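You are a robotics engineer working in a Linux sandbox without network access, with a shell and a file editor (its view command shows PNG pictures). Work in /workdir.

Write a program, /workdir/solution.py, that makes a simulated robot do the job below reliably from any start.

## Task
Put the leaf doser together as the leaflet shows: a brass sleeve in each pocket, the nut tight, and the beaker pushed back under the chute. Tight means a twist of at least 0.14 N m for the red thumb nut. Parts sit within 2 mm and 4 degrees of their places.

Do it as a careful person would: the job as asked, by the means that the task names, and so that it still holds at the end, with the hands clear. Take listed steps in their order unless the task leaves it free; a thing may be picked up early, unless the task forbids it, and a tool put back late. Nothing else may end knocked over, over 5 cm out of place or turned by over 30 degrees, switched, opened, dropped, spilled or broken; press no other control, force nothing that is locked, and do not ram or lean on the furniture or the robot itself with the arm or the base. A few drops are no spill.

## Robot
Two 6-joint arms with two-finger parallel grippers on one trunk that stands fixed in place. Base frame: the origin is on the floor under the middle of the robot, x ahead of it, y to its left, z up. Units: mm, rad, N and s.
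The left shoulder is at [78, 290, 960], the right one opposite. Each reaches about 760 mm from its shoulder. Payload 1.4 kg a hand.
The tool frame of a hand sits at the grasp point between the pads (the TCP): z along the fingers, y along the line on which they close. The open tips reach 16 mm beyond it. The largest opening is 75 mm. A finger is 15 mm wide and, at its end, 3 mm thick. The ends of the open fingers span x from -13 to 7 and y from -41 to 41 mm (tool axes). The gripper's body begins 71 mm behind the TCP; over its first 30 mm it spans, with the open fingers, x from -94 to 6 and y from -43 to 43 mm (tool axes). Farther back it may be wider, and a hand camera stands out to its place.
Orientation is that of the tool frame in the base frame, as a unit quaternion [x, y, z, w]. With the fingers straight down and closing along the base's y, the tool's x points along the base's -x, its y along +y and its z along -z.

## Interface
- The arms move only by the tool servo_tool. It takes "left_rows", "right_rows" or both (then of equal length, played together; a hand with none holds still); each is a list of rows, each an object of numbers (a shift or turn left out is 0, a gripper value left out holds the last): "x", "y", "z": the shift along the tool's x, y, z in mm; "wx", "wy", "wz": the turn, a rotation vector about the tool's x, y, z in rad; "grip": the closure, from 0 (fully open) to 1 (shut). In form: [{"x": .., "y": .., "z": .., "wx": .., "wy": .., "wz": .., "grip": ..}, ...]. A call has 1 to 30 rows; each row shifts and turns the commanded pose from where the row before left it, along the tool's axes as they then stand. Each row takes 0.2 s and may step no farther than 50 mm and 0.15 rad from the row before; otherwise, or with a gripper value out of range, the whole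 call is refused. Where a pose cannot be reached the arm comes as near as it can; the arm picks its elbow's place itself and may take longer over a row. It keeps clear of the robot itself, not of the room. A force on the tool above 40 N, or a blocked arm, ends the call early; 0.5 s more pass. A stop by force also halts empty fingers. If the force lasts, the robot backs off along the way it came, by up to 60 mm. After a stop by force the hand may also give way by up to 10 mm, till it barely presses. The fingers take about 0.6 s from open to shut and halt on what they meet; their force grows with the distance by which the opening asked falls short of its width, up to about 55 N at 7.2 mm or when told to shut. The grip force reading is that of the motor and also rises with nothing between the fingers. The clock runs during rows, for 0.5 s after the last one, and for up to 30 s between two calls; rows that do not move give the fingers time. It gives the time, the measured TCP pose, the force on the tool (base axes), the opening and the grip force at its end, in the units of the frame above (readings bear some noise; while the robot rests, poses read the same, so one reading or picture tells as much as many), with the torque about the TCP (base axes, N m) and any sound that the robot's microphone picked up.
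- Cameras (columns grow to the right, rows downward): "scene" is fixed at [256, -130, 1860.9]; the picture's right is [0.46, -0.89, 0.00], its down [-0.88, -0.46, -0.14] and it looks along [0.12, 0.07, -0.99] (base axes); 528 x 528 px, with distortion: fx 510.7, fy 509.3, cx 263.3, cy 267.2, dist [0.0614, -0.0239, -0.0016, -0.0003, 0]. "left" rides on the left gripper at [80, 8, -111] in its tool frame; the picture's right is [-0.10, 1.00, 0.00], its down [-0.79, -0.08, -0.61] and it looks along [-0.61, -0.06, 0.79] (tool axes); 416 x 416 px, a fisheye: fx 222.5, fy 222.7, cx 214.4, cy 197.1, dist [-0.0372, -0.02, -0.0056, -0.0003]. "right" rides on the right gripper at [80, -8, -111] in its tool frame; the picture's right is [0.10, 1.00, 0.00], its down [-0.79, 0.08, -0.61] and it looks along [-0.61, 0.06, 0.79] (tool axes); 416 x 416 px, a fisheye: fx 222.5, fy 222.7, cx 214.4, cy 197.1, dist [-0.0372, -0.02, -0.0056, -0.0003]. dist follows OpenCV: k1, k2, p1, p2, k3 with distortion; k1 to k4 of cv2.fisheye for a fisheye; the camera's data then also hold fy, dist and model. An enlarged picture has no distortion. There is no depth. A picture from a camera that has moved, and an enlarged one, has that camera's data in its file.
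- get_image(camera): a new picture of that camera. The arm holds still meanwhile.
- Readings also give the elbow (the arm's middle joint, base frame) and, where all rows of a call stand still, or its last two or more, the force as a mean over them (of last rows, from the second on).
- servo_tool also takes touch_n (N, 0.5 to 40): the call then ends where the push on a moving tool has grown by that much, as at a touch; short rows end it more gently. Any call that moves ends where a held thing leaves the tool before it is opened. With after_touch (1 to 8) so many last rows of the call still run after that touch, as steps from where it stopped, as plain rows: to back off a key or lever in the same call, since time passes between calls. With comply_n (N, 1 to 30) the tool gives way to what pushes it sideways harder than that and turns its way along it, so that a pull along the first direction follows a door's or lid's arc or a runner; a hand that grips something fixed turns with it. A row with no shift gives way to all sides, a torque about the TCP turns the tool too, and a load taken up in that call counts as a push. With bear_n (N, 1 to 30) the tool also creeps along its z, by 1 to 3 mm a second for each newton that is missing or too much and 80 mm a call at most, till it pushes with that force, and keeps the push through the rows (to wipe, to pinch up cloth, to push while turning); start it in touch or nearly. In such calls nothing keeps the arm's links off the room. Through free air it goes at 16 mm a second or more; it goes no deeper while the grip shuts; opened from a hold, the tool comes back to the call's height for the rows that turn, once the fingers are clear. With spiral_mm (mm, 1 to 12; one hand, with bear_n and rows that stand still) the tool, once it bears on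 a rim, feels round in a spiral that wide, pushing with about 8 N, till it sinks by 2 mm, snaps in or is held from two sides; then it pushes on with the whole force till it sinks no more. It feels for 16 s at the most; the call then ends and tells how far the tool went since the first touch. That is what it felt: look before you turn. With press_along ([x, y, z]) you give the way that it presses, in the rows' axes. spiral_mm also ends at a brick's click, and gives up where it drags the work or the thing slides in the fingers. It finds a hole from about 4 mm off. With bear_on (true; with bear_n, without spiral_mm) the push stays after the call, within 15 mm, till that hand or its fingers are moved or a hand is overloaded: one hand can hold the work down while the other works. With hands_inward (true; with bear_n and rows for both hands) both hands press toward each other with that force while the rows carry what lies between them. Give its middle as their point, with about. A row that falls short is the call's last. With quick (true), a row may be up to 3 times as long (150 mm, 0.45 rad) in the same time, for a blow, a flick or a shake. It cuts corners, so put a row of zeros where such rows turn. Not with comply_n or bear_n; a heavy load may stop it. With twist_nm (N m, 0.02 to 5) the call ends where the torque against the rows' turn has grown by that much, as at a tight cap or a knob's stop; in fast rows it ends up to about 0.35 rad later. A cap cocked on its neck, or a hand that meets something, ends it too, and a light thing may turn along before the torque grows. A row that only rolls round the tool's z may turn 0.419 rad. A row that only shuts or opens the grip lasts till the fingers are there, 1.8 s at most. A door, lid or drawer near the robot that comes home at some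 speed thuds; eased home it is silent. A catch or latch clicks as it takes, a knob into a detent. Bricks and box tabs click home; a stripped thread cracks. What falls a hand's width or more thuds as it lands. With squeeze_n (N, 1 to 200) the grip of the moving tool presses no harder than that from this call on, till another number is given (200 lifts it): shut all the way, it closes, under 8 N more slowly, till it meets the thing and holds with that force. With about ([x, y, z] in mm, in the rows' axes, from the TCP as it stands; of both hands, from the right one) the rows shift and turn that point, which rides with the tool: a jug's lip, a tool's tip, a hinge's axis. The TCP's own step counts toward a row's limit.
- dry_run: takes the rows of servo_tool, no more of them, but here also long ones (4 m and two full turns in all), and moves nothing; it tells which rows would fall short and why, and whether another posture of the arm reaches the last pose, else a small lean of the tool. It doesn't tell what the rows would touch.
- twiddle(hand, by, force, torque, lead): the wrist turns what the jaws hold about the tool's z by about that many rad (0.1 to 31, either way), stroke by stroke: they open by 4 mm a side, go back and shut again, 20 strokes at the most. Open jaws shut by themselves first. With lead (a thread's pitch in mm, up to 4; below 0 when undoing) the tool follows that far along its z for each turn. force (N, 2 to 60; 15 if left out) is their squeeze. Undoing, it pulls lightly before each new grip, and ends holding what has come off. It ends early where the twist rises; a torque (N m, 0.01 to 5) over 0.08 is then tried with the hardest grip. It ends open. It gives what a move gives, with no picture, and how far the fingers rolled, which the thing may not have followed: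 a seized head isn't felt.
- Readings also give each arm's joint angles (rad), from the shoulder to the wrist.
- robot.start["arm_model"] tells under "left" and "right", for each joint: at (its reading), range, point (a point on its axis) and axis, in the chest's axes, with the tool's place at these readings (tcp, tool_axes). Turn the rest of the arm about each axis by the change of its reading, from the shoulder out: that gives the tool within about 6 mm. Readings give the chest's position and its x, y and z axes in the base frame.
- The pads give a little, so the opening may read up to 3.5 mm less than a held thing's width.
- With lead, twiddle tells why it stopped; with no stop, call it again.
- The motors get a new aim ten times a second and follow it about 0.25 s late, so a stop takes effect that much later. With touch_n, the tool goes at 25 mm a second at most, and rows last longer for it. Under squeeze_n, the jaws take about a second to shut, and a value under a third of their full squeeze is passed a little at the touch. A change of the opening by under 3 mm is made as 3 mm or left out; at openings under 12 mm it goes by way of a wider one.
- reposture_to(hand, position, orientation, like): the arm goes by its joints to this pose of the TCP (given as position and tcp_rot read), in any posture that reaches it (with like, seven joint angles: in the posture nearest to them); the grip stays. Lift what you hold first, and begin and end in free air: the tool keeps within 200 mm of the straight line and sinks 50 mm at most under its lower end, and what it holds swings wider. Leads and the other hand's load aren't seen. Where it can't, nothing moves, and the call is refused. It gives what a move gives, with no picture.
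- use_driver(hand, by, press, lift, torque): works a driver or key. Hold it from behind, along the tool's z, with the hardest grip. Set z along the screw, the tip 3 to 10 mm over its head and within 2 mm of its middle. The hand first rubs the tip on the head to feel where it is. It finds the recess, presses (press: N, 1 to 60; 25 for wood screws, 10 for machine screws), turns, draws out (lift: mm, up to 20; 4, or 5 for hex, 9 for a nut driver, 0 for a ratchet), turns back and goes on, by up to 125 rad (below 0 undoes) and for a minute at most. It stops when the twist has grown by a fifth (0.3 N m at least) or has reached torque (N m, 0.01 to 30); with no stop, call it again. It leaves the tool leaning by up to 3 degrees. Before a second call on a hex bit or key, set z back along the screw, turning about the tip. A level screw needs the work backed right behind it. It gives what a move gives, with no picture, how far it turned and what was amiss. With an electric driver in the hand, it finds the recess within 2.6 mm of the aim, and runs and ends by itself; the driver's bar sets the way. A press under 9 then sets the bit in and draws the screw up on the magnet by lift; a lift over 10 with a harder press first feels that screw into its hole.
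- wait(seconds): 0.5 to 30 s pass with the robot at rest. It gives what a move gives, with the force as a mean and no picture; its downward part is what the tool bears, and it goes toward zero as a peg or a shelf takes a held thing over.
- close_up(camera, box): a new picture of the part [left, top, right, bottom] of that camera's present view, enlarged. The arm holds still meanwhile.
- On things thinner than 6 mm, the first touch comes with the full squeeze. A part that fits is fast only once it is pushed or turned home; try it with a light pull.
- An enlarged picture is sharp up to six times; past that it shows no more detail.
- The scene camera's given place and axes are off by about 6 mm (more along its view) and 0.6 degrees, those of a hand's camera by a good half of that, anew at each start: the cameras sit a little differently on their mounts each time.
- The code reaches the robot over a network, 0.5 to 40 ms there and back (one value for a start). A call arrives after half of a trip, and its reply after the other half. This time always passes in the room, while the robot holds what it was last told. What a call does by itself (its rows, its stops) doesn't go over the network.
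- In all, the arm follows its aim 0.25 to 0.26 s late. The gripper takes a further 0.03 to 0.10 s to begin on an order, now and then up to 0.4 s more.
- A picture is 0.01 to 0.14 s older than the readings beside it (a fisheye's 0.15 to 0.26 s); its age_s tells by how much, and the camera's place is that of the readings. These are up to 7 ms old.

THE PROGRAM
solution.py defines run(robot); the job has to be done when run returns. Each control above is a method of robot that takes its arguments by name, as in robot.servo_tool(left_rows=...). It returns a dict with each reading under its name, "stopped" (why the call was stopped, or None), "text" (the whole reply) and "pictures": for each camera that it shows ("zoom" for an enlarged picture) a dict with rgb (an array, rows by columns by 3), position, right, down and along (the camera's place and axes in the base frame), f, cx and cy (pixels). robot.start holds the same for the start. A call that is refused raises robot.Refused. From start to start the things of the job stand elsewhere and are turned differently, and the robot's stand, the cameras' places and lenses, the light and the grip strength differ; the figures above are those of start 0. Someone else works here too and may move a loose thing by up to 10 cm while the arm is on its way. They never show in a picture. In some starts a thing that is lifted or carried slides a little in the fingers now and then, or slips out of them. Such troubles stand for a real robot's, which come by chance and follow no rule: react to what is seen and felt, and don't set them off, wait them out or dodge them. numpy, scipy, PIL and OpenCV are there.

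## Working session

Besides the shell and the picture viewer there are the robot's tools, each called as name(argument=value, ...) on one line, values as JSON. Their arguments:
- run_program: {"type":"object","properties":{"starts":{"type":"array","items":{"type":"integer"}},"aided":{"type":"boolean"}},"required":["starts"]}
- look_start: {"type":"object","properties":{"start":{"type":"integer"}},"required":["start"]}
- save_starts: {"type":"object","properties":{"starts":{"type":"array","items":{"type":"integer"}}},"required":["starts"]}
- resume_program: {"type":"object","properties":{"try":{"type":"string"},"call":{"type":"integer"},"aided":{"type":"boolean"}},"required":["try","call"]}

Start 0 reads:
time_s: 0.0
left_position: [302.4, 148.2, 1013.5]
left_tcp_rot: [0.001, 1.0, 0.003, 0.01]
left_contact_force: [0.2, -0.2, 0.2]
left_torque: [0.0, 0.02, -0.03]
left_finger_gap: 74.9
left_gripper_force: 0.0
left_joint angles: [0.494, 0.194, 0.0, 1.475, 1.457, 1.585, 0.492]
left_elbow: [121.8, 265.9, 1218.9]
right_position: [259.0, -84.0, 1013.7]
right_tcp_rot: [-0.002, 1.0, 0.008, 0.0]
right_contact_force: [-0.2, -1.1, 0.1]
right_torque: [0.0, -0.02, -0.01]
right_finger_gap: 74.9
right_gripper_force: 0.1
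right_joint angles: [0.721, 0.202, 0.0, 1.47, 1.461, 1.559, 0.717]
right_elbow: [115.0, -252.0, 1219.1]
chest position: [-0.2, 0.0, 959.9]
chest axes: [[1.0, 0.0004, 0.0], [-0.0004, 1.0, 0.0], [0.0, 0.0, 1.0]]
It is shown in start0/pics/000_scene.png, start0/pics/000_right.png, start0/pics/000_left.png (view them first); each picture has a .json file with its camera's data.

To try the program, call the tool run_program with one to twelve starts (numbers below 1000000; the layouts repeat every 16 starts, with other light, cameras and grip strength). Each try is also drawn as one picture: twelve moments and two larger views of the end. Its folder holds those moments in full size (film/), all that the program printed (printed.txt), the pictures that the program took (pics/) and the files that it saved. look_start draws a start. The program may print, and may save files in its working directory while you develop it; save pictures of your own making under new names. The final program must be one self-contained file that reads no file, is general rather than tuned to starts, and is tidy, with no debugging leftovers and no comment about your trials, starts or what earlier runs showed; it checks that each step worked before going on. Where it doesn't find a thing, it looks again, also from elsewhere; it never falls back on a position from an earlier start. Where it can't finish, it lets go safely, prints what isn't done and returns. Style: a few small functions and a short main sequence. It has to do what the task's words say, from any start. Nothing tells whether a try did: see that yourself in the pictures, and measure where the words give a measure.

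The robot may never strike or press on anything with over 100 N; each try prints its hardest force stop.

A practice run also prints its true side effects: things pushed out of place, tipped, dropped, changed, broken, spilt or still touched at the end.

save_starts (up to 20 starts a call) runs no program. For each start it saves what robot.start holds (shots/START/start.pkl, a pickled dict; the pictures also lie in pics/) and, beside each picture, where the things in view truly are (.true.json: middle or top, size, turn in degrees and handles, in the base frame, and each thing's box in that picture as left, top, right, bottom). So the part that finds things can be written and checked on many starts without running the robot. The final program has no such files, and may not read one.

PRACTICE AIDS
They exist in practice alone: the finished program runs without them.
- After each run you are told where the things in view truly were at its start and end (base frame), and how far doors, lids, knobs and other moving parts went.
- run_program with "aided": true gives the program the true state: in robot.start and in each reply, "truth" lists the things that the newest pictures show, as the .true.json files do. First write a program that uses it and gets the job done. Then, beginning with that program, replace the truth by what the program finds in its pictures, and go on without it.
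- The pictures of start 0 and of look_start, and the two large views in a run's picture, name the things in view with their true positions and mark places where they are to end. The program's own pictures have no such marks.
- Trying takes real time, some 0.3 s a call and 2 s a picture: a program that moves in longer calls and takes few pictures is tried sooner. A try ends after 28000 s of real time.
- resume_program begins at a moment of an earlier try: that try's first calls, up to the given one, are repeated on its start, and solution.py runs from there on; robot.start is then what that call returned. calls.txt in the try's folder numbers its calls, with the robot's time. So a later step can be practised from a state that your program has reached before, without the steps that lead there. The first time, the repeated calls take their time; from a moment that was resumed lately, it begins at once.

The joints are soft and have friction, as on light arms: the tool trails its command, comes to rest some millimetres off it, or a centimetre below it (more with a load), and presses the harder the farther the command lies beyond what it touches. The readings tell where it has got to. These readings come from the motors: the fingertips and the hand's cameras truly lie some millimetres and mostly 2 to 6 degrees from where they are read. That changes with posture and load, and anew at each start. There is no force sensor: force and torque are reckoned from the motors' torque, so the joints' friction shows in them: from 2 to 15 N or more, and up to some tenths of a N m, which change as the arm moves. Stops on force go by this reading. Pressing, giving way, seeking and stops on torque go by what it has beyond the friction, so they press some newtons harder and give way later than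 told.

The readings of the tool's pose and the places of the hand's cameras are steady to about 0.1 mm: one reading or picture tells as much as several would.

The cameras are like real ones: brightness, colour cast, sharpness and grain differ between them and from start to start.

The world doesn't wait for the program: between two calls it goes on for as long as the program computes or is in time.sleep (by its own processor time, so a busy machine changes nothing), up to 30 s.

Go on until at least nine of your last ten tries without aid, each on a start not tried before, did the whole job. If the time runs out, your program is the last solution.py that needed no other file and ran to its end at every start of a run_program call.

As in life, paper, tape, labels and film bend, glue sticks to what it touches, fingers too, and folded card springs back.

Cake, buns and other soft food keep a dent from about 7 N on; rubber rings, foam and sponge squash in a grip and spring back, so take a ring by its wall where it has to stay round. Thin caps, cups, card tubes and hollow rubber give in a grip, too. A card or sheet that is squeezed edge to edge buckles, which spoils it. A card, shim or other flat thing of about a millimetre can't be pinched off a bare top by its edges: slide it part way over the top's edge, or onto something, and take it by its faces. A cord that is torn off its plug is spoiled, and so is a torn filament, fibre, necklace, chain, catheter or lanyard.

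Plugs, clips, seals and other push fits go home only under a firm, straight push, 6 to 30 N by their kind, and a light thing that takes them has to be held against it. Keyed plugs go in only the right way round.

```bash
cd /workdir; ls -laR . | head -50; cat start0/pics/*.json; nproc; free -g; python3 -c "import cv2, scipy, numpy; print(cv2.__version__, scipy.__version__, numpy.__version__)"
```

```text
.:
total 16
drwxr-xr-x  4 agent agent 4096 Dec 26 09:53 .
drwxr-xr-x 22 root  root  4096 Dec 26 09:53 ..
drwxr-xr-x  2 agent agent 4096 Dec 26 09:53 pics
drwxr-xr-x  3 agent agent 4096 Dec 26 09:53 start0

./pics:
total 8
drwxr-xr-x 2 agent agent 4096 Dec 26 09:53 .
drwxr-xr-x 4 agent agent 4096 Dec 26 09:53 ..

./start0:
total 12
drwxr-xr-x 3 agent agent 4096 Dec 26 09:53 .
drwxr-xr-x 4 agent agent 4096 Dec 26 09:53 ..
drwxr-xr-x 2 agent agent 4096 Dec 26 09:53 pics

./start0/pics:
total 900
drwxr-xr-x 2 agent agent   4096 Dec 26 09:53 .
drwxr-xr-x 3 agent agent   4096 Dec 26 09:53 ..
-rw-r--r-- 1 agent agent    272 Jan  1  1970 000_left.json
-rw-r--r-- 1 agent agent 257365 Jan  1  1970 000_left.png
-rw-r--r-- 1 agent agent    273 Jan  1  1970 000_right.json
-rw-r--r-- 1 agent agent 257916 Jan  1  1970 000_right.png
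-rw-r--r-- 1 agent agent    274 Jan  1  1970 000_scene.json
-rw-r--r-- 1 agent agent 382224 Jan  1  1970 000_scene.png
{"position": [219.9, 156.1, 1121.8], "right": [0.1011, 0.9948, 0.0062], "down": [0.775, -0.0827, 0.6265], "along": [0.6238, -0.0585, -0.7794], "f": 222.5, "cx": 214.4, "cy": 197.1, "fy": 222.7, "dist": [-0.0372, -0.02, -0.0056, -0.0003], "model": "fisheye", "age_s": 0.21}{"position": [179.0, -94.4, 1124.8], "right": [-0.1001, 0.9949, 0.0156], "down": [0.7877, 0.0696, 0.6122], "along": [0.6079, 0.0735, -0.7905], "f": 222.5, "cx": 214.4, "cy": 197.1, "fy": 222.7, "dist": [-0.0372, -0.02, -0.0056, -0.0003], "model": "fisheye", "age_s": 0.203}{"position": [256.0, -130.0, 1860.9], "right": [0.4639, -0.8859, 0.0], "down": [-0.877, -0.4593, -0.1408], "along": [0.1247, 0.0653, -0.99], "f": 510.7, "cx": 263.3, "cy": 267.2, "fy": 509.3, "dist": [0.0614, -0.0239, -0.0016, -0.0003, 0], "model": "radial", "age_s": 0.065}2
               total        used        free      shared  buff/cache   available
Mem:               3           0           3           0           0           3
Swap:              0           0           0
4.12.0 1.16.1 2.3.5
```

View /workdir/start0/pics/000_scene.png

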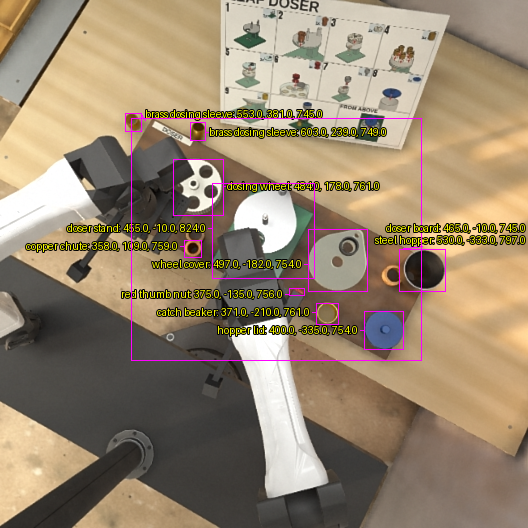

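View /workdir/start0/pics/000_right.png

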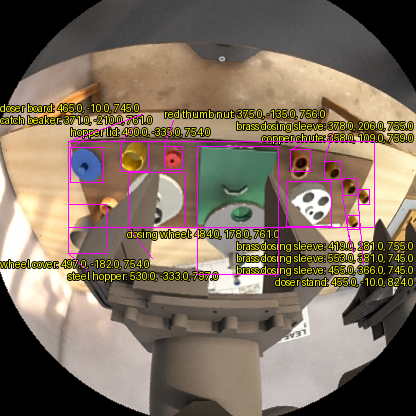

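View /workdir/start0/pics/000_left.png

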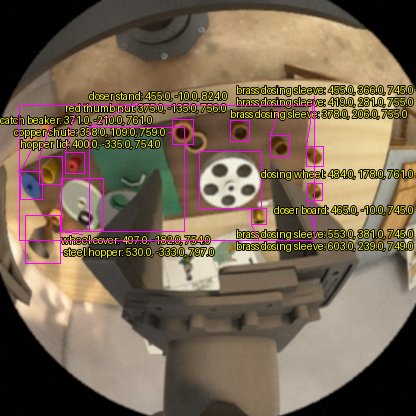

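save_starts(starts=[0,1,2,3,4,5,6,7,8,9,10,11,12,13,14,15])

```text
shots/0: start.pkl, pics/000_scene.true.json, pics/000_right.true.json, pics/000_left.true.json
shots/1: start.pkl, pics/000_scene.true.json, pics/000_right.true.json, pics/000_left.true.json
shots/2: start.pkl, pics/000_scene.true.json, pics/000_right.true.json, pics/000_left.true.json
shots/3: start.pkl, pics/000_scene.true.json, pics/000_right.true.json, pics/000_left.true.json
shots/4: start.pkl, pics/000_scene.true.json, pics/000_right.true.json, pics/000_left.true.json
shots/5: start.pkl, pics/000_scene.true.json, pics/000_right.true.json, pics/000_left.true.json
shots/6: start.pkl, pics/000_scene.true.json, pics/000_right.true.json, pics/000_left.true.json
shots/7: start.pkl, pics/000_scene.true.json, pics/000_right.true.json, pics/000_left.true.json
shots/8: start.pkl, pics/000_scene.true.json, pics/000_right.true.json, pics/000_left.true.json
shots/9: start.pkl, pics/000_scene.true.json, pics/000_right.true.json, pics/000_left.true.json
shots/10: start.pkl, pics/000_scene.true.json, pics/000_right.true.json, pics/000_left.true.json
shots/11: start.pkl, pics/000_scene.true.json, pics/000_right.true.json, pics/000_left.true.json
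shots/12: start.pkl, pics/000_scene.true.json, pics/000_right.true.json, pics/000_left.true.json
shots/13: start.pkl, pics/000_scene.true.json, pics/000_right.true.json, pics/000_left.true.json
shots/14: start.pkl, pics/000_scene.true.json, pics/000_right.true.json, pics/000_left.true.json
shots/15: start.pkl, pics/000_scene.true.json, pics/000_right.true.json, pics/000_left.true.json
```

look_start(start=1)

```text
time_s: 0.0
left_position: [322.0, 315.7, 1013.3]
left_tcp_rot: [0.006, 1.0, 0.007, 0.003]
left_contact_force: [-0.1, 0.9, -0.3]
left_torque: [-0.01, 0.0, 0.0]
left_finger_gap: 75.0
left_gripper_force: 0.0
left_joint angles: [-0.042, 0.131, 0.0, 1.553, 1.45, 1.585, -0.056]
left_elbow: [114.1, 302.0, 1221.9]
right_position: [270.3, -32.4, 1013.8]
right_tcp_rot: [-0.003, 1.0, 0.008, 0.0]
right_contact_force: [-0.3, -1.2, -0.2]
right_torque: [0.0, 0.02, 0.02]
right_finger_gap: 75.0
right_gripper_force: 0.1
right_joint angles: [0.806, 0.386, 0.0, 1.227, 1.518, 1.56, 0.801]
right_elbow: [143.1, -213.9, 1204.8]
chest position: [-0.1, -0.1, 960.0]
chest axes: [[1.0, 0.0, 0.0], [0.0, 1.0, 0.0], [0.0, 0.0, 1.0]]
pictures: runs/002_start1/pics/000_scene.png, runs/002_start1/pics/000_right.png, runs/002_start1/pics/000_left.png
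```

```bash
cd /workdir; ls shots/0 shots/0/pics; python3 -c "
import json,pickle
print(json.dumps(json.load(open('shots/0/pics/000_scene.true.json')),indent=0).replace('\n',' '))
s=pickle.load(open('shots/0/start.pkl','rb'))
for k,v in s.items():
    if k=='pictures':
        for c,p in v.items(): print(c,{a:(b if a!='rgb' else b.shape) for a,b in p.items()})
    else: print(k,v)
"
```

```text
shots/0:
pics
start.pkl

shots/0/pics:
000_left.json
000_left.png
000_left.true.json
000_right.json
000_right.png
000_right.true.json
000_scene.json
000_scene.png
000_scene.true.json
{ "time_s": 0.0, "things": [ { "name": "copper chute", "centre": [ 358.0, 109.0, 759.0 ], "size": [ 36.0, 36.0, 39.0 ], "yaw": 41.0, "tilt": 0, "foot_top_z": [ 740.0, 779.0 ], "box": [ 184, 240, 201, 257 ] }, { "name": "dosing wheel", "centre": [ 484.0, 178.0, 761.0 ], "size": [ 119.0, 119.0, 42.0 ], "yaw": -101.0, "tilt": 0, "foot_top_z": [ 740.0, 782.0 ], "box": [ 173, 159, 223, 215 ] }, { "name": "brass dosing sleeve", "centre": [ 378.0, 206.0, 755.0 ], "size": [ 30.0, 30.0, 30.0 ], "yaw": -168.0, "tilt": 0, "foot_top_z": [ 740.0, 770.0 ] }, { "name": "brass dosing sleeve", "centre": [ 419.0, 281.0, 755.0 ], "size": [ 30.0, 30.0, 30.0 ], "yaw": 20.0, "tilt": 0, "foot_top_z": [ 740.0, 770.0 ] }, { "name": "brass dosing sleeve", "centre": [ 553.0, 381.0, 745.0 ], "size": [ 30.0, 30.0, 30.0 ], "yaw": -97.0, "tilt": 0, "foot_top_z": [ 730.0, 760.0 ], "box": [ 125, 113, 141, 131 ] }, { "name": "brass dosing sleeve", "centre": [ 455.0, 366.0, 745.0 ], "size": [ 30.0, 30.0, 30.0 ], "yaw": -5.0, "tilt": 0, "foot_top_z": [ 730.0, 760.0 ] }, { "name": "brass dosing sleeve", "centre": [ 603.0, 239.0, 749.0 ], "size": [ 30.0, 30.0, 30.0 ], "yaw": 157.0, "tilt": 23, "foot_top_z": [ 728.0, 770.0 ], "box": [ 190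, 122, 205, 140 ] }, { "name": "wheel cover", "centre": [ 497.0, -182.0, 754.0 ], "size": [ 124.0, 149.0, 28.0 ], "yaw": -98.0, "tilt": 0, "foot_top_z": [ 740.0, 768.0 ], "box": [ 308, 229, 367, 291 ] }, { "name": "steel hopper", "centre": [ 530.0, -333.0, 797.0 ], "size": [ 80.0, 80.0, 115.0 ], "yaw": -66.0, "tilt": 0, "foot_top_z": [ 740.0, 855.0 ], "box": [ 399, 249, 445, 291 ] }, { "name": "hopper lid", "centre": [ 400.0, -335.0, 754.0 ], "size": [ 82.0, 82.0, 28.0 ], "yaw": -176.0, "tilt": 0, "foot_top_z": [ 740.0, 768.0 ], "box": [ 364, 311, 403, 349 ] }, { "name": "catch beaker", "centre": [ 371.0, -210.0, 761.0 ], "size": [ 43.0, 43.0, 42.0 ], "yaw": -90.0, "tilt": 0, "foot_top_z": [ 740.0, 782.0 ], "box": [ 316, 303, 338, 324 ] }, { "name": "red thumb nut", "centre": [ 375.0, -135.0, 756.0 ], "size": [ 31.0, 31.0, 32.0 ], "yaw": -90.0, "tilt": 0, "foot_top_z": [ 740.0, 772.0 ], "box": [ 289, 288, 304, 295 ] }, { "name": "doser stand", "centre": [ 455.0, -10.0, 824.0 ], "size": [ 150.0, 205.0, 167.0 ], "yaw": -90.0, "tilt": 0, "foot_top_z": [ 740.0, 907.0 ], "box": [ 212, 183, 314, 278 ] }, { "name": "doser board", "centre": [ 465.0, -10.0, 745.0 ], "size": [ 720.0, 240.0, 30.0 ], "yaw": -90.0, "tilt": 0, "foot_top_z": [ 730.0, 760.0 ], "box": [ 131, 118, 421, 360 ] } ] }
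stopped None
text time_s: 0.0
left_position: [302.4, 148.2, 1013.5]
left_tcp_rot: [0.001, 1.0, 0.003, 0.01]
left_contact_force: [0.2, -0.2, 0.2]
left_torque: [0.0, 0.02, -0.03]
left_finger_gap: 74.9
left_gripper_force: 0.0
left_joint angles: [0.494, 0.194, 0.0, 1.475, 1.457, 1.585, 0.492]
left_elbow: [121.8, 265.9, 1218.9]
right_position: [259.0, -84.0, 1013.7]
right_tcp_rot: [-0.002, 1.0, 0.008, 0.0]
right_contact_force: [-0.2, -1.1, 0.1]
right_torque: [0.0, -0.02, -0.01]
right_finger_gap: 74.9
right_gripper_force: 0.1
right_joint angles: [0.721, 0.202, 0.0, 1.47, 1.461, 1.559, 0.717]
right_elbow: [115.0, -252.0, 1219.1]
chest position: [-0.2, 0.0, 959.9]
chest axes: [[1.0, 0.0004, 0.0], [-0.0004, 1.0, 0.0], [0.0, 0.0, 1.0]]
time_s 0.0
left_position [302.4, 148.2, 1013.5]
left_tcp_rot [0.001, 1.0, 0.003, 0.01]
left_contact_force [0.2, -0.2, 0.2]
left_torque [0.0, 0.02, -0.03]
left_finger_gap 74.9
left_gripper_force 0.0
left_joint angles [0.494, 0.194, 0.0, 1.475, 1.457, 1.585, 0.492]
left_elbow [121.8, 265.9, 1218.9]
right_position [259.0, -84.0, 1013.7]
right_tcp_rot [-0.002, 1.0, 0.008, 0.0]
right_contact_force [-0.2, -1.1, 0.1]
right_torque [0.0, -0.02, -0.01]
right_finger_gap 74.9
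right_gripper_force 0.1
right_joint angles [0.721, 0.202, 0.0, 1.47, 1.461, 1.559, 0.717]
right_elbow [115.0, -252.0, 1219.1]
chest position [-0.2, 0.0, 959.9]
chest axes [[1.0, 0.0004, 0.0], [-0.0004, 1.0, 0.0], [0.0, 0.0, 1.0]]
scene {'position': array([ 256. , -130. , 1860.9]), 'right': array([ 0.4639, -0.8859,  0.    ]), 'down': array([-0.877 , -0.4593, -0.1408]), 'along': array([ 0.1247,  0.0653, -0.99  ]), 'f': 510.7, 'cx': 263.3, 'cy': 267.2, 'fy': 509.3, 'dist': array([ 0.0614, -0.0239, -0.0016, -0.0003,  0.    ]), 'model': 'radial', 'age_s': 0.065, 'rgb': (528, 528, 3)}
right {'position': array([ 179. ,  -94.4, 1124.8]), 'right': array([-0.1001,  0.9949,  0.0156]), 'down': array([0.7877, 0.0696, 0.6122]), 'along': array([ 0.6079,  0.0735, -0.7905]), 'f': 222.5, 'cx': 214.4, 'cy': 197.1, 'fy': 222.7, 'dist': array([-0.0372, -0.02  , -0.0056, -0.0003]), 'model': 'fisheye', 'age_s': 0.203, 'rgb': (416, 416, 3)}
left {'position': array([ 219.9,  156.1, 1121.8]), 'right': array([0.1011, 0.9948, 0.0062]), 'down': array([ 0.775 , -0.0827,  0.6265]), 'along': array([ 0.6238, -0.0585, -0.7794]), 'f': 222.5, 'cx': 214.4, 'cy': 197.1, 'fy': 222.7, 'dist': array([-0.0372, -0.02  , -0.0056, -0.0003]), 'model': 'fisheye', 'age_s': 0.21, 'rgb': (416, 416, 3)}
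arm_model {'left': {'at': [0.49463, 0.19426, 0.0, 1.4748, 1.45735, 1.58476, 0.49201], 'range': [[-2.58309, 3.01942], [-1.53589, 2.05949], [0.0, 0.0], [0.03491, 3.05433], [-1.53589, 1.53589], [0.03491, 3.10669], [-2.05949, 2.05949]], 'point': [[60.0, 300.0, -40.9], [77.6, 290.5, 0.0], [77.6, 290.5, 0.0], [122.5, 266.3, 259.0], [342.2, 147.7, 294.7], [378.0, 128.5, 221.3], [343.9, 147.4, 185.4]], 'axis': [[0.0, 0.0, -1.0], [0.4747, 0.8801, 0.0], [0.0, 0.0, 0.0], [0.4747, 0.8801, 0.0], [0.4747, 0.8801, 0.0], [0.88, -0.4747, 0.0152], [-0.02, -0.0051, 0.9998]], 'slides': [False, False, False, False, False, False, False], 'tcp': [302.6, 148.2, 53.5], 'tool_axes': [[-0.9998, 0.0026, -0.02], [0.0025, 1.0, 0.0052], [0.02, 0.0051, -0.9998]]}, 'right': {'at': [0.721, 0.20193, 0.0, 1.46887, 1.46032, 1.5584, 0.71698], 'range': [[-2.58309, 3.01942], [-1.53589, 2.05949], [0.0, 0.0], [0.03491, 3.05433], [-1.53589, 1.53589], [0.03491, 3.10669], [-2.05949, 2.05949]], 'point': [[60.0, -300.0, -40.9], [75.0, -286.8, 0.0], [75.0, -286.8, 0.0], [114.8, -251.8, 258.6], [302.4, -87.0, 293.9], [332.7, -60.4, 220.3], [303.0, -85.9, 184.6]], 'axis': [[0.0, 0.0, 1.0], [-0.6601, 0.7512, 0.0], [0.0, 0.0, 0.0], [-0.6601, 0.7512, 0.0], [-0.6601, 0.7512, 0.0], [-0.7512, -0.66, -0.0105], [-0.0003, 0.0163, -0.9999]], 'slides': [False, False, False, False, False, False, False], 'tcp': [259.0, -83.9, 53.6], 'tool_axes': [[-1.0, -0.0039, 0.0002], [-0.0039, 0.9999, 0.0163], [-0.0003, 0.0163, -0.9999]]}}
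```

View /workdir/runs/002_start1/pics/000_scene.png

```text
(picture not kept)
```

```bash
cd /workdir; cat > show.py <<'E'
import json,pickle,sys
import numpy as np, cv2
for s in range(16):
    th={}
    L=[]
    for c in ['scene','left','right']:
        for t in json.load(open(f'shots/{s}/pics/000_{c}.true.json'))['things']:
            k=(t['name'],tuple(t['centre']))
            if k not in th: th[k]=t
    print('== start',s)
    for k in sorted(th):
        t=th[k]
        print('  %-20s'%t['name'],t['centre'],t['size'],'yaw',t['yaw'],'tilt',t['tilt'],t['foot_top_z'], {a:b for a,b in t.items() if a not in('name','centre','size','yaw','tilt','foot_top_z','box')} or '')
ims=[pickle.load(open(f'shots/{s}/start.pkl','rb'))['pictures']['scene']['rgb'] for s in range(16)]
for k in range(4):
    a=ims[4*k:4*k+4]
    m=np.vstack([np.hstack(a[:2]),np.hstack(a[2:])])
    m=cv2.resize(m,None,fx=1.5,fy=1.5,interpolation=cv2.INTER_CUBIC)
    cv2.imwrite(f'pics/m{k}.png',m[:,:,::-1])
E
python3 show.py
```

```text
== start 0
  brass dosing sleeve  [378.0, 206.0, 755.0] [30.0, 30.0, 30.0] yaw -168.0 tilt 0 [740.0, 770.0] 
  brass dosing sleeve  [419.0, 281.0, 755.0] [30.0, 30.0, 30.0] yaw 20.0 tilt 0 [740.0, 770.0] 
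  brass dosing sleeve  [455.0, 366.0, 745.0] [30.0, 30.0, 30.0] yaw -5.0 tilt 0 [730.0, 760.0] 
  brass dosing sleeve  [553.0, 381.0, 745.0] [30.0, 30.0, 30.0] yaw -97.0 tilt 0 [730.0, 760.0] 
  brass dosing sleeve  [603.0, 239.0, 749.0] [30.0, 30.0, 30.0] yaw 157.0 tilt 23 [728.0, 770.0] 
  catch beaker         [371.0, -210.0, 761.0] [43.0, 43.0, 42.0] yaw -90.0 tilt 0 [740.0, 782.0] 
  copper chute         [358.0, 109.0, 759.0] [36.0, 36.0, 39.0] yaw 41.0 tilt 0 [740.0, 779.0] 
  doser board          [465.0, -10.0, 745.0] [720.0, 240.0, 30.0] yaw -90.0 tilt 0 [730.0, 760.0] 
  doser stand          [455.0, -10.0, 824.0] [150.0, 205.0, 167.0] yaw -90.0 tilt 0 [740.0, 907.0] 
  dosing wheel         [484.0, 178.0, 761.0] [119.0, 119.0, 42.0] yaw -101.0 tilt 0 [740.0, 782.0] 
  hopper lid           [400.0, -335.0, 754.0] [82.0, 82.0, 28.0] yaw -176.0 tilt 0 [740.0, 768.0] 
  red thumb nut        [375.0, -135.0, 756.0] [31.0, 31.0, 32.0] yaw -90.0 tilt 0 [740.0, 772.0] 
  steel hopper         [530.0, -333.0, 797.0] [80.0, 80.0, 115.0] yaw -66.0 tilt 0 [740.0, 855.0] 
  wheel cover          [497.0, -182.0, 754.0] [124.0, 149.0, 28.0] yaw -98.0 tilt 0 [740.0, 768.0] 
== start 1
  brass dosing sleeve  [311.0, 253.0, 744.0] [30.0, 30.0, 30.0] yaw -95.0 tilt 90 [723.0, 766.0] 
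  brass dosing sleeve  [442.0, 446.0, 745.0] [30.0, 30.0, 30.0] yaw 89.0 tilt 0 [730.0, 760.0] 
  brass dosing sleeve  [445.0, 382.0, 755.0] [30.0, 30.0, 30.0] yaw -27.0 tilt 0 [740.0, 770.0] 
  brass dosing sleeve  [504.0, 433.0, 745.0] [30.0, 30.0, 30.0] yaw 152.0 tilt 0 [730.0, 760.0] 
  brass dosing sleeve  [569.0, 419.0, 745.0] [30.0, 30.0, 30.0] yaw -108.0 tilt 0 [730.0, 760.0] 
  catch beaker         [330.0, -176.0, 757.0] [43.0, 43.0, 42.0] yaw 128.0 tilt 20 [727.0, 787.0] 
  copper chute         [390.0, 175.0, 759.0] [36.0, 36.0, 39.0] yaw -90.0 tilt 0 [740.0, 779.0] 
  doser board          [465.0, 40.0, 745.0] [720.0, 240.0, 30.0] yaw -90.0 tilt 0 [730.0, 760.0] 
  doser stand          [455.0, 40.0, 824.0] [150.0, 205.0, 167.0] yaw -90.0 tilt 0 [740.0, 907.0] 
  dosing wheel         [526.0, 259.0, 761.0] [119.0, 119.0, 42.0] yaw 164.0 tilt 0 [740.0, 782.0] 
  hopper lid           [382.0, -326.0, 753.0] [82.0, 82.0, 28.0] yaw 100.0 tilt 16 [727.0, 779.0] 
  red thumb nut        [375.0, -85.0, 756.0] [31.0, 31.0, 32.0] yaw -90.0 tilt 0 [740.0, 772.0] 
  steel hopper         [478.0, -370.0, 765.0] [80.0, 80.0, 115.0] yaw 109.0 tilt 78 [707.0, 823.0] 
  wheel cover          [497.0, -132.0, 754.0] [124.0, 149.0, 28.0] yaw -98.0 tilt 0 [740.0, 768.0] 
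== start 2
  brass dosing sleeve  [377.0, 310.0, 755.0] [30.0, 30.0, 30.0] yaw 40.0 tilt 0 [740.0, 770.0] 
  brass dosing sleeve  [396.0, 396.0, 755.0] [30.0, 30.0, 30.0] yaw 35.0 tilt 0 [740.0, 770.0] 
  brass dosing sleeve  [434.0, 484.0, 744.0] [30.0, 30.0, 30.0] yaw 178.0 tilt 90 [726.0, 763.0] 
  brass dosing sleeve  [510.0, 474.0, 745.0] [30.0, 30.0, 30.0] yaw -165.0 tilt 0 [730.0, 760.0] 
  brass dosing sleeve  [603.0, 397.0, 745.0] [30.0, 30.0, 30.0] yaw 81.0 tilt 0 [730.0, 760.0] 
  catch beaker         [334.0, -92.0, 758.0] [43.0, 43.0, 42.0] yaw 52.0 tilt 26 [726.0, 790.0] 
  copper chute         [390.0, 225.0, 759.0] [36.0, 36.0, 39.0] yaw -90.0 tilt 0 [740.0, 779.0] 
  doser board          [465.0, 90.0, 745.0] [720.0, 240.0, 30.0] yaw -90.0 tilt 0 [730.0, 760.0] 
  doser stand          [455.0, 90.0, 824.0] [150.0, 205.0, 167.0] yaw -90.0 tilt 0 [740.0, 907.0] 
  dosing wheel         [499.0, 262.0, 761.0] [119.0, 119.0, 42.0] yaw -73.0 tilt 0 [740.0, 782.0] 
  hopper lid           [336.0, -261.0, 752.0] [82.0, 82.0, 28.0] yaw -132.0 tilt 14 [724.0, 780.0] 
  red thumb nut        [408.0, -120.0, 756.0] [31.0, 31.0, 32.0] yaw -53.0 tilt 0 [740.0, 772.0] 
  steel hopper         [533.0, -324.0, 762.0] [80.0, 80.0, 115.0] yaw 9.0 tilt 72 [691.0, 833.0] 
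  wheel cover          [540.0, -109.0, 754.0] [124.0, 149.0, 28.0] yaw -114.0 tilt 0 [740.0, 768.0] 
== start 3
  brass dosing sleeve  [476.0, 366.0, 745.0] [30.0, 30.0, 30.0] yaw 134.0 tilt 0 [730.0, 760.0] 
  brass dosing sleeve  [480.0, 190.0, 755.0] [30.0, 30.0, 30.0] yaw -90.0 tilt 0 [740.0, 770.0] 
  brass dosing sleeve  [576.0, 241.0, 755.0] [30.0, 30.0, 30.0] yaw 114.0 tilt 0 [740.0, 770.0] 
  brass dosing sleeve  [578.0, 321.0, 755.0] [30.0, 30.0, 30.0] yaw 13.0 tilt 0 [740.0, 770.0] 
  brass dosing sleeve  [648.0, 366.0, 745.0] [30.0, 30.0, 30.0] yaw 178.0 tilt 0 [730.0, 760.0] 
  catch beaker         [471.0, -210.0, 761.0] [43.0, 43.0, 42.0] yaw -90.0 tilt 0 [740.0, 782.0] 
  copper chute         [452.0, 105.0, 759.0] [36.0, 36.0, 39.0] yaw 38.0 tilt 0 [740.0, 779.0] 
  doser board          [565.0, -10.0, 745.0] [720.0, 240.0, 30.0] yaw -90.0 tilt 0 [730.0, 760.0] 
  doser stand          [555.0, -10.0, 824.0] [150.0, 205.0, 167.0] yaw -90.0 tilt 0 [740.0, 907.0] 
  dosing wheel         [692.0, 158.0, 760.0] [119.0, 119.0, 42.0] yaw 177.0 tilt 9 [730.0, 791.0] 
  hopper lid           [458.0, -332.0, 754.0] [82.0, 82.0, 28.0] yaw 26.0 tilt 0 [740.0, 768.0] 
  red thumb nut        [512.0, -153.0, 756.0] [31.0, 31.0, 32.0] yaw 18.0 tilt 0 [740.0, 772.0] 
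  steel hopper         [595.0, -369.0, 797.0] [80.0, 80.0, 115.0] yaw 60.0 tilt 0 [740.0, 855.0] 
  wheel cover          [650.0, -201.0, 754.0] [124.0, 149.0, 28.0] yaw -130.0 tilt 0 [740.0, 768.0] 
== start 4
  brass dosing sleeve  [356.0, 310.0, 744.0] [30.0, 30.0, 30.0] yaw -81.0 tilt 90 [726.0, 763.0] 
  brass dosing sleeve  [426.0, 385.0, 755.0] [30.0, 30.0, 30.0] yaw 114.0 tilt 0 [740.0, 770.0] 
  brass dosing sleeve  [555.0, 426.0, 745.0] [30.0, 30.0, 30.0] yaw -146.0 tilt 0 [730.0, 760.0] 
  brass dosing sleeve  [628.0, 333.0, 755.0] [30.0, 30.0, 30.0] yaw -137.0 tilt 0 [740.0, 770.0] 
  brass dosing sleeve  [668.0, 410.0, 744.0] [30.0, 30.0, 30.0] yaw 118.0 tilt 90 [726.0, 763.0] 
  catch beaker         [404.0, -190.0, 761.0] [43.0, 43.0, 42.0] yaw -118.0 tilt 0 [740.0, 782.0] 
  copper chute         [410.0, 254.0, 759.0] [36.0, 36.0, 39.0] yaw -33.0 tilt 0 [740.0, 779.0] 
  doser board          [515.0, 40.0, 745.0] [720.0, 240.0, 30.0] yaw -90.0 tilt 0 [730.0, 760.0] 
  doser stand          [505.0, 40.0, 824.0] [150.0, 205.0, 167.0] yaw -90.0 tilt 0 [740.0, 907.0] 
  dosing wheel         [550.0, 240.0, 761.0] [119.0, 119.0, 42.0] yaw -90.0 tilt 0 [740.0, 782.0] 
  hopper lid           [399.0, -328.0, 753.0] [82.0, 82.0, 28.0] yaw -28.0 tilt 15 [725.0, 780.0] 
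  red thumb nut        [416.0, -102.0, 756.0] [31.0, 31.0, 32.0] yaw 97.0 tilt 0 [740.0, 772.0] 
  steel hopper         [574.0, -291.0, 797.0] [80.0, 80.0, 115.0] yaw -149.0 tilt 0 [740.0, 855.0] 
  wheel cover          [547.0, -132.0, 754.0] [124.0, 149.0, 28.0] yaw -98.0 tilt 0 [740.0, 768.0] 
== start 5
  brass dosing sleeve  [412.0, 76.0, 744.0] [30.0, 30.0, 30.0] yaw -93.0 tilt 90 [726.0, 763.0] 
  brass dosing sleeve  [461.0, 206.0, 755.0] [30.0, 30.0, 30.0] yaw 67.0 tilt 0 [740.0, 770.0] 
  brass dosing sleeve  [512.0, 248.0, 755.0] [30.0, 30.0, 30.0] yaw 111.0 tilt 0 [740.0, 770.0] 
  brass dosing sleeve  [571.0, 321.0, 745.0] [30.0, 30.0, 30.0] yaw 37.0 tilt 0 [730.0, 760.0] 
  brass dosing sleeve  [721.0, 269.0, 744.0] [30.0, 30.0, 30.0] yaw -84.0 tilt 90 [726.0, 763.0] 
  catch beaker         [434.0, -287.0, 758.0] [43.0, 43.0, 42.0] yaw 27.0 tilt 26 [727.0, 789.0] 
  copper chute         [490.0, 75.0, 759.0] [36.0, 36.0, 39.0] yaw -90.0 tilt 0 [740.0, 779.0] 
  dosing wheel         [600.0, 140.0, 761.0] [119.0, 119.0, 42.0] yaw -90.0 tilt 0 [740.0, 782.0] 
  hopper lid           [478.0, -425.0, 753.0] [82.0, 82.0, 28.0] yaw 120.0 tilt 16 [724.0, 783.0] 
  red thumb nut        [475.0, -185.0, 756.0] [31.0, 31.0, 32.0] yaw -90.0 tilt 0 [740.0, 772.0] 
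  steel hopper         [633.0, -399.0, 797.0] [80.0, 80.0, 115.0] yaw -5.0 tilt 0 [740.0, 855.0] 
  wheel cover          [597.0, -232.0, 754.0] [124.0, 149.0, 28.0] yaw -98.0 tilt 0 [740.0, 768.0] 
== start 6
  brass dosing sleeve  [436.0, 460.0, 745.0] [30.0, 30.0, 30.0] yaw 6.0 tilt 0 [730.0, 760.0] 
  brass dosing sleeve  [481.0, 295.0, 755.0] [30.0, 30.0, 30.0] yaw 135.0 tilt 0 [740.0, 770.0] 
  brass dosing sleeve  [515.0, 204.0, 755.0] [30.0, 30.0, 30.0] yaw -55.0 tilt 0 [740.0, 770.0] 
  brass dosing sleeve  [548.0, 434.0, 745.0] [30.0, 30.0, 30.0] yaw -71.0 tilt 0 [730.0, 760.0] 
  brass dosing sleeve  [603.0, 346.0, 755.0] [30.0, 30.0, 30.0] yaw 3.0 tilt 0 [740.0, 770.0] 
  catch beaker         [383.0, -156.0, 758.0] [43.0, 43.0, 42.0] yaw 143.0 tilt 25 [726.0, 789.0] 
  copper chute         [440.0, 175.0, 759.0] [36.0, 36.0, 39.0] yaw -90.0 tilt 0 [740.0, 779.0] 
  doser board          [515.0, 40.0, 745.0] [720.0, 240.0, 30.0] yaw -90.0 tilt 0 [730.0, 760.0] 
  doser stand          [504.0, 40.0, 824.0] [150.0, 205.0, 167.0] yaw -90.0 tilt 0 [740.0, 907.0] 
  dosing wheel         [625.0, 200.0, 761.0] [119.0, 119.0, 42.0] yaw -170.0 tilt 0 [740.0, 782.0] 
  hopper lid           [431.0, -315.0, 754.0] [82.0, 82.0, 28.0] yaw 62.0 tilt 0 [740.0, 768.0] 
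  red thumb nut        [355.0, -77.0, 745.0] [31.0, 31.0, 32.0] yaw 87.0 tilt 91 [726.0, 764.0] 
  steel hopper         [572.0, -286.0, 797.0] [80.0, 80.0, 115.0] yaw 70.0 tilt 0 [740.0, 855.0] 
  wheel cover          [547.0, -132.0, 754.0] [124.0, 149.0, 28.0] yaw -98.0 tilt 0 [740.0, 768.0] 
== start 7
  brass dosing sleeve  [355.0, 161.0, 745.0] [30.0, 30.0, 30.0] yaw 86.0 tilt 91 [726.0, 763.0] 
  brass dosing sleeve  [431.0, 339.0, 745.0] [30.0, 30.0, 30.0] yaw -62.0 tilt 0 [730.0, 760.0] 
  brass dosing sleeve  [445.0, 221.0, 755.0] [30.0, 30.0, 30.0] yaw -135.0 tilt 0 [740.0, 770.0] 
  brass dosing sleeve  [522.0, 277.0, 755.0] [30.0, 30.0, 30.0] yaw -38.0 tilt 0 [740.0, 770.0] 
  brass dosing sleeve  [629.0, 241.0, 755.0] [30.0, 30.0, 30.0] yaw 156.0 tilt 0 [740.0, 770.0] 
  catch beaker         [407.0, -276.0, 761.0] [43.0, 43.0, 42.0] yaw -31.0 tilt 0 [740.0, 782.0] 
  copper chute         [350.0, 50.0, 744.0] [36.0, 36.0, 39.0] yaw 82.0 tilt 92 [721.0, 767.0] 
  doser board          [515.0, -60.0, 745.0] [720.0, 240.0, 30.0] yaw -90.0 tilt 0 [730.0, 760.0] 
  doser stand          [505.0, -60.0, 824.0] [150.0, 205.0, 167.0] yaw -90.0 tilt 0 [740.0, 907.0] 
  dosing wheel         [550.0, 140.0, 761.0] [119.0, 119.0, 42.0] yaw -90.0 tilt 0 [740.0, 782.0] 
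  hopper lid           [410.0, -380.0, 754.0] [82.0, 82.0, 28.0] yaw -111.0 tilt 0 [740.0, 768.0] 
  red thumb nut        [351.0, -154.0, 745.0] [31.0, 31.0, 32.0] yaw 86.0 tilt 91 [726.0, 764.0] 
  steel hopper         [616.0, -377.0, 797.0] [80.0, 80.0, 115.0] yaw -61.0 tilt 0 [740.0, 855.0] 
  wheel cover          [595.0, -227.0, 754.0] [124.0, 149.0, 28.0] yaw 176.0 tilt 0 [740.0, 768.0] 
== start 8
  brass dosing sleeve  [311.0, 136.0, 744.0] [30.0, 30.0, 30.0] yaw -92.0 tilt 90 [726.0, 763.0] 
  brass dosing sleeve  [393.0, 359.0, 745.0] [30.0, 30.0, 30.0] yaw 158.0 tilt 0 [730.0, 760.0] 
  brass dosing sleeve  [428.0, 329.0, 745.0] [30.0, 30.0, 30.0] yaw -2.0 tilt 90 [728.0, 762.0] 
  brass dosing sleeve  [464.0, 241.0, 755.0] [30.0, 30.0, 30.0] yaw -150.0 tilt 0 [740.0, 770.0] 
  brass dosing sleeve  [506.0, 336.0, 745.0] [30.0, 30.0, 30.0] yaw -46.0 tilt 0 [730.0, 760.0] 
  catch beaker         [371.0, -260.0, 761.0] [43.0, 43.0, 42.0] yaw -90.0 tilt 0 [740.0, 782.0] 
  copper chute         [352.0, 77.0, 759.0] [36.0, 36.0, 39.0] yaw -1.0 tilt 0 [740.0, 779.0] 
  doser board          [465.0, -60.0, 745.0] [720.0, 240.0, 30.0] yaw -90.0 tilt 0 [730.0, 760.0] 
  doser stand          [455.0, -60.0, 824.0] [150.0, 205.0, 167.0] yaw -90.0 tilt 0 [740.0, 907.0] 
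  dosing wheel         [529.0, 111.0, 761.0] [119.0, 119.0, 42.0] yaw 78.0 tilt 0 [740.0, 782.0] 
  hopper lid           [341.0, -407.0, 754.0] [82.0, 82.0, 28.0] yaw 64.0 tilt 17 [724.0, 783.0] 
  red thumb nut        [380.0, -194.0, 756.0] [31.0, 31.0, 32.0] yaw -128.0 tilt 0 [740.0, 772.0] 
  steel hopper         [518.0, -415.0, 797.0] [80.0, 80.0, 115.0] yaw 166.0 tilt 0 [740.0, 855.0] 
  wheel cover          [540.0, -251.0, 754.0] [124.0, 149.0, 28.0] yaw 156.0 tilt 0 [740.0, 768.0] 
== start 9
  brass dosing sleeve  [416.0, 296.0, 755.0] [30.0, 30.0, 30.0] yaw 164.0 tilt 0 [740.0, 770.0] 
  brass dosing sleeve  [457.0, 146.0, 755.0] [30.0, 30.0, 30.0] yaw 141.0 tilt 0 [740.0, 770.0] 
  brass dosing sleeve  [486.0, 322.0, 745.0] [30.0, 30.0, 30.0] yaw 63.0 tilt 0 [730.0, 760.0] 
  brass dosing sleeve  [542.0, 340.0, 744.0] [30.0, 30.0, 30.0] yaw 4.0 tilt 90 [726.0, 763.0] 
  brass dosing sleeve  [577.0, 261.0, 755.0] [30.0, 30.0, 30.0] yaw -89.0 tilt 0 [740.0, 770.0] 
  catch beaker         [421.0, -260.0, 761.0] [43.0, 43.0, 42.0] yaw -90.0 tilt 0 [740.0, 782.0] 
  copper chute         [356.0, 135.0, 744.0] [36.0, 36.0, 39.0] yaw -89.0 tilt 90 [722.0, 766.0] 
  dosing wheel         [616.0, 136.0, 761.0] [119.0, 119.0, 42.0] yaw 132.0 tilt 0 [740.0, 782.0] 
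  hopper lid           [441.0, -403.0, 754.0] [82.0, 82.0, 28.0] yaw -169.0 tilt 0 [740.0, 768.0] 
  red thumb nut        [425.0, -185.0, 756.0] [31.0, 31.0, 32.0] yaw -90.0 tilt 0 [740.0, 772.0] 
  steel hopper         [550.0, -383.0, 797.0] [80.0, 80.0, 115.0] yaw 14.0 tilt 0 [740.0, 855.0] 
  wheel cover          [547.0, -232.0, 754.0] [124.0, 149.0, 28.0] yaw -98.0 tilt 0 [740.0, 768.0] 
== start 10
  brass dosing sleeve  [511.0, 174.0, 755.0] [30.0, 30.0, 30.0] yaw 148.0 tilt 0 [740.0, 770.0] 
  brass dosing sleeve  [525.0, 356.0, 745.0] [30.0, 30.0, 30.0] yaw 64.0 tilt 0 [730.0, 760.0] 
  brass dosing sleeve  [542.0, 224.0, 755.0] [30.0, 30.0, 30.0] yaw -7.0 tilt 0 [740.0, 770.0] 
  brass dosing sleeve  [549.0, 275.0, 755.0] [30.0, 30.0, 30.0] yaw -94.0 tilt 0 [740.0, 770.0] 
  brass dosing sleeve  [618.0, 346.0, 745.0] [30.0, 30.0, 30.0] yaw 142.0 tilt 0 [730.0, 760.0] 
  catch beaker         [521.0, -260.0, 761.0] [43.0, 43.0, 42.0] yaw -90.0 tilt 0 [740.0, 782.0] 
  copper chute         [500.0, 113.0, 759.0] [36.0, 36.0, 39.0] yaw 172.0 tilt 0 [740.0, 779.0] 
  dosing wheel         [691.0, 175.0, 761.0] [119.0, 119.0, 42.0] yaw -51.0 tilt 0 [740.0, 782.0] 
  hopper lid           [511.0, -403.0, 754.0] [82.0, 82.0, 28.0] yaw 68.0 tilt 0 [740.0, 768.0] 
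  red thumb nut        [764.0, -361.0, 745.0] [31.0, 31.0, 32.0] yaw -82.0 tilt 90 [726.0, 764.0] 
  steel hopper         [665.0, -350.0, 797.0] [80.0, 80.0, 115.0] yaw -90.0 tilt 0 [740.0, 855.0] 
  wheel cover          [647.0, -232.0, 754.0] [124.0, 149.0, 28.0] yaw -98.0 tilt 0 [740.0, 768.0] 
== start 11
  brass dosing sleeve  [430.0, 240.0, 755.0] [30.0, 30.0, 30.0] yaw -90.0 tilt 0 [740.0, 770.0] 
  brass dosing sleeve  [454.0, 433.0, 744.0] [30.0, 30.0, 30.0] yaw 175.0 tilt 90 [726.0, 763.0] 
  brass dosing sleeve  [470.0, 293.0, 755.0] [30.0, 30.0, 30.0] yaw -87.0 tilt 0 [740.0, 770.0] 
  brass dosing sleeve  [508.0, 354.0, 755.0] [30.0, 30.0, 30.0] yaw 19.0 tilt 0 [740.0, 770.0] 
  brass dosing sleeve  [664.0, 416.0, 745.0] [30.0, 30.0, 30.0] yaw 124.0 tilt 90 [730.0, 760.0] 
  catch beaker         [421.0, -160.0, 761.0] [43.0, 43.0, 42.0] yaw -90.0 tilt 0 [740.0, 782.0] 
  copper chute         [403.0, 160.0, 759.0] [36.0, 36.0, 39.0] yaw 18.0 tilt 0 [740.0, 779.0] 
  doser board          [515.0, 40.0, 745.0] [720.0, 240.0, 30.0] yaw -90.0 tilt 0 [730.0, 760.0] 
  doser stand          [505.0, 40.0, 824.0] [150.0, 205.0, 167.0] yaw -90.0 tilt 0 [740.0, 907.0] 
  dosing wheel         [577.0, 225.0, 761.0] [119.0, 119.0, 42.0] yaw 70.0 tilt 0 [740.0, 782.0] 
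  hopper lid           [385.0, -254.0, 752.0] [82.0, 82.0, 28.0] yaw -116.0 tilt 14 [725.0, 779.0] 
  red thumb nut        [524.0, -260.0, 756.0] [31.0, 31.0, 32.0] yaw 49.0 tilt 0 [740.0, 772.0] 
  steel hopper         [689.0, -297.0, 762.0] [80.0, 80.0, 115.0] yaw -102.0 tilt 72 [691.0, 833.0] 
  wheel cover          [568.0, -131.0, 754.0] [124.0, 149.0, 28.0] yaw -8.0 tilt 0 [740.0, 768.0] 
== start 12
  brass dosing sleeve  [442.0, 230.0, 755.0] [30.0, 30.0, 30.0] yaw -76.0 tilt 0 [740.0, 770.0] 
  brass dosing sleeve  [481.0, 445.0, 745.0] [30.0, 30.0, 30.0] yaw -171.0 tilt 0 [730.0, 760.0] 
  brass dosing sleeve  [538.0, 353.0, 755.0] [30.0, 30.0, 30.0] yaw 116.0 tilt 0 [740.0, 770.0] 
  brass dosing sleeve  [614.0, 429.0, 745.0] [30.0, 30.0, 30.0] yaw -44.0 tilt 0 [730.0, 760.0] 
  brass dosing sleeve  [615.0, 344.0, 755.0] [30.0, 30.0, 30.0] yaw 119.0 tilt 0 [740.0, 770.0] 
  catch beaker         [405.0, -150.0, 761.0] [43.0, 43.0, 42.0] yaw -122.0 tilt 0 [740.0, 782.0] 
  copper chute         [352.0, 333.0, 744.0] [36.0, 36.0, 39.0] yaw 82.0 tilt 92 [721.0, 767.0] 
  doser board          [515.0, 40.0, 745.0] [720.0, 240.0, 30.0] yaw -90.0 tilt 0 [730.0, 760.0] 
  doser stand          [505.0, 40.0, 824.0] [150.0, 205.0, 167.0] yaw -90.0 tilt 0 [740.0, 907.0] 
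  dosing wheel         [550.0, 240.0, 761.0] [119.0, 119.0, 42.0] yaw -90.0 tilt 0 [740.0, 782.0] 
  hopper lid           [390.0, -289.0, 754.0] [82.0, 82.0, 28.0] yaw 36.0 tilt 17 [724.0, 783.0] 
  red thumb nut        [423.0, -70.0, 756.0] [31.0, 31.0, 32.0] yaw -15.0 tilt 0 [740.0, 772.0] 
  steel hopper         [601.0, -374.0, 762.0] [80.0, 80.0, 115.0] yaw -103.0 tilt 71 [701.0, 823.0] 
  wheel cover          [547.0, -132.0, 754.0] [124.0, 149.0, 28.0] yaw -98.0 tilt 0 [740.0, 768.0] 
== start 13
  brass dosing sleeve  [421.0, 339.0, 755.0] [30.0, 30.0, 30.0] yaw -40.0 tilt 0 [740.0, 770.0] 
  brass dosing sleeve  [436.0, 401.0, 745.0] [30.0, 30.0, 30.0] yaw -5.0 tilt 0 [730.0, 760.0] 
  brass dosing sleeve  [443.0, 176.0, 755.0] [30.0, 30.0, 30.0] yaw 17.0 tilt 0 [740.0, 770.0] 
  brass dosing sleeve  [507.0, 386.0, 745.0] [30.0, 30.0, 30.0] yaw -9.0 tilt 0 [730.0, 760.0] 
  brass dosing sleeve  [566.0, 372.0, 745.0] [30.0, 30.0, 30.0] yaw 24.0 tilt 0 [730.0, 760.0] 
  catch beaker         [421.0, -210.0, 761.0] [43.0, 43.0, 42.0] yaw -90.0 tilt 0 [740.0, 782.0] 
  copper chute         [440.0, 125.0, 759.0] [36.0, 36.0, 39.0] yaw -90.0 tilt 0 [740.0, 779.0] 
  dosing wheel         [571.0, 169.0, 761.0] [119.0, 119.0, 42.0] yaw 72.0 tilt 0 [740.0, 782.0] 
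  hopper lid           [443.0, -310.0, 754.0] [82.0, 82.0, 28.0] yaw -90.0 tilt 0 [740.0, 768.0] 
  red thumb nut        [402.0, -149.0, 756.0] [31.0, 31.0, 32.0] yaw 37.0 tilt 0 [740.0, 772.0] 
  steel hopper         [597.0, -344.0, 797.0] [80.0, 80.0, 115.0] yaw 0.0 tilt 0 [740.0, 855.0] 
  wheel cover          [547.0, -182.0, 754.0] [124.0, 149.0, 28.0] yaw -98.0 tilt 0 [740.0, 768.0] 
== start 14
  brass dosing sleeve  [370.0, 213.0, 755.0] [30.0, 30.0, 30.0] yaw 73.0 tilt 0 [740.0, 770.0] 
  brass dosing sleeve  [393.0, 295.0, 755.0] [30.0, 30.0, 30.0] yaw 44.0 tilt 0 [740.0, 770.0] 
  brass dosing sleeve  [426.0, 126.0, 755.0] [30.0, 30.0, 30.0] yaw -81.0 tilt 0 [740.0, 770.0] 
  brass dosing sleeve  [492.0, 336.0, 745.0] [30.0, 30.0, 30.0] yaw 4.0 tilt 90 [725.0, 765.0] 
  brass dosing sleeve  [568.0, 317.0, 745.0] [30.0, 30.0, 30.0] yaw 31.0 tilt 0 [730.0, 760.0] 
  catch beaker         [371.0, -260.0, 761.0] [43.0, 43.0, 42.0] yaw -90.0 tilt 0 [740.0, 782.0] 
  copper chute         [299.0, 140.0, 744.0] [36.0, 36.0, 39.0] yaw 91.0 tilt 90 [718.0, 769.0] 
  doser board          [465.0, -60.0, 745.0] [720.0, 240.0, 30.0] yaw -90.0 tilt 0 [730.0, 760.0] 
  doser stand          [455.0, -60.0, 824.0] [150.0, 205.0, 167.0] yaw -90.0 tilt 0 [740.0, 907.0] 
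  dosing wheel         [558.0, 172.0, 761.0] [119.0, 119.0, 42.0] yaw 59.0 tilt 0 [740.0, 782.0] 
  hopper lid           [364.0, -394.0, 754.0] [82.0, 82.0, 28.0] yaw -114.0 tilt 0 [740.0, 768.0] 
  red thumb nut        [375.0, -185.0, 756.0] [31.0, 31.0, 32.0] yaw -90.0 tilt 0 [740.0, 772.0] 
  steel hopper         [474.0, -360.0, 797.0] [80.0, 80.0, 115.0] yaw 5.0 tilt 0 [740.0, 855.0] 
  wheel cover          [497.0, -232.0, 754.0] [124.0, 149.0, 28.0] yaw -98.0 tilt 0 [740.0, 768.0] 
== start 15
  brass dosing sleeve  [430.0, 140.0, 755.0] [30.0, 30.0, 30.0] yaw -90.0 tilt 0 [740.0, 770.0] 
  brass dosing sleeve  [430.0, 202.0, 755.0] [30.0, 30.0, 30.0] yaw -90.0 tilt 0 [740.0, 770.0] 
  brass dosing sleeve  [454.0, 361.0, 745.0] [30.0, 30.0, 30.0] yaw -19.0 tilt 0 [730.0, 760.0] 
  brass dosing sleeve  [572.0, 272.0, 755.0] [30.0, 30.0, 30.0] yaw 88.0 tilt 0 [740.0, 770.0] 
  brass dosing sleeve  [657.0, 207.0, 745.0] [30.0, 30.0, 30.0] yaw -122.0 tilt 0 [730.0, 760.0] 
  catch beaker         [416.0, -245.0, 761.0] [43.0, 43.0, 42.0] yaw -139.0 tilt 0 [740.0, 782.0] 
  copper chute         [440.0, 75.0, 759.0] [36.0, 36.0, 39.0] yaw -90.0 tilt 0 [740.0, 779.0] 
  doser board          [515.0, -60.0, 745.0] [720.0, 240.0, 30.0] yaw -90.0 tilt 0 [730.0, 760.0] 
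  doser stand          [505.0, -60.0, 824.0] [150.0, 205.0, 167.0] yaw -90.0 tilt 0 [740.0, 907.0] 
  dosing wheel         [550.0, 140.0, 761.0] [119.0, 119.0, 42.0] yaw -90.0 tilt 0 [740.0, 782.0] 
  hopper lid           [430.0, -387.0, 754.0] [82.0, 82.0, 28.0] yaw -45.0 tilt 0 [740.0, 768.0] 
  red thumb nut        [425.0, -185.0, 756.0] [31.0, 31.0, 32.0] yaw -90.0 tilt 0 [740.0, 772.0] 
  steel hopper         [629.0, -360.0, 797.0] [80.0, 80.0, 115.0] yaw 178.0 tilt 0 [740.0, 855.0] 
  wheel cover          [547.0, -232.0, 754.0] [124.0, 149.0, 28.0] yaw -98.0 tilt 0 [740.0, 768.0] 
```

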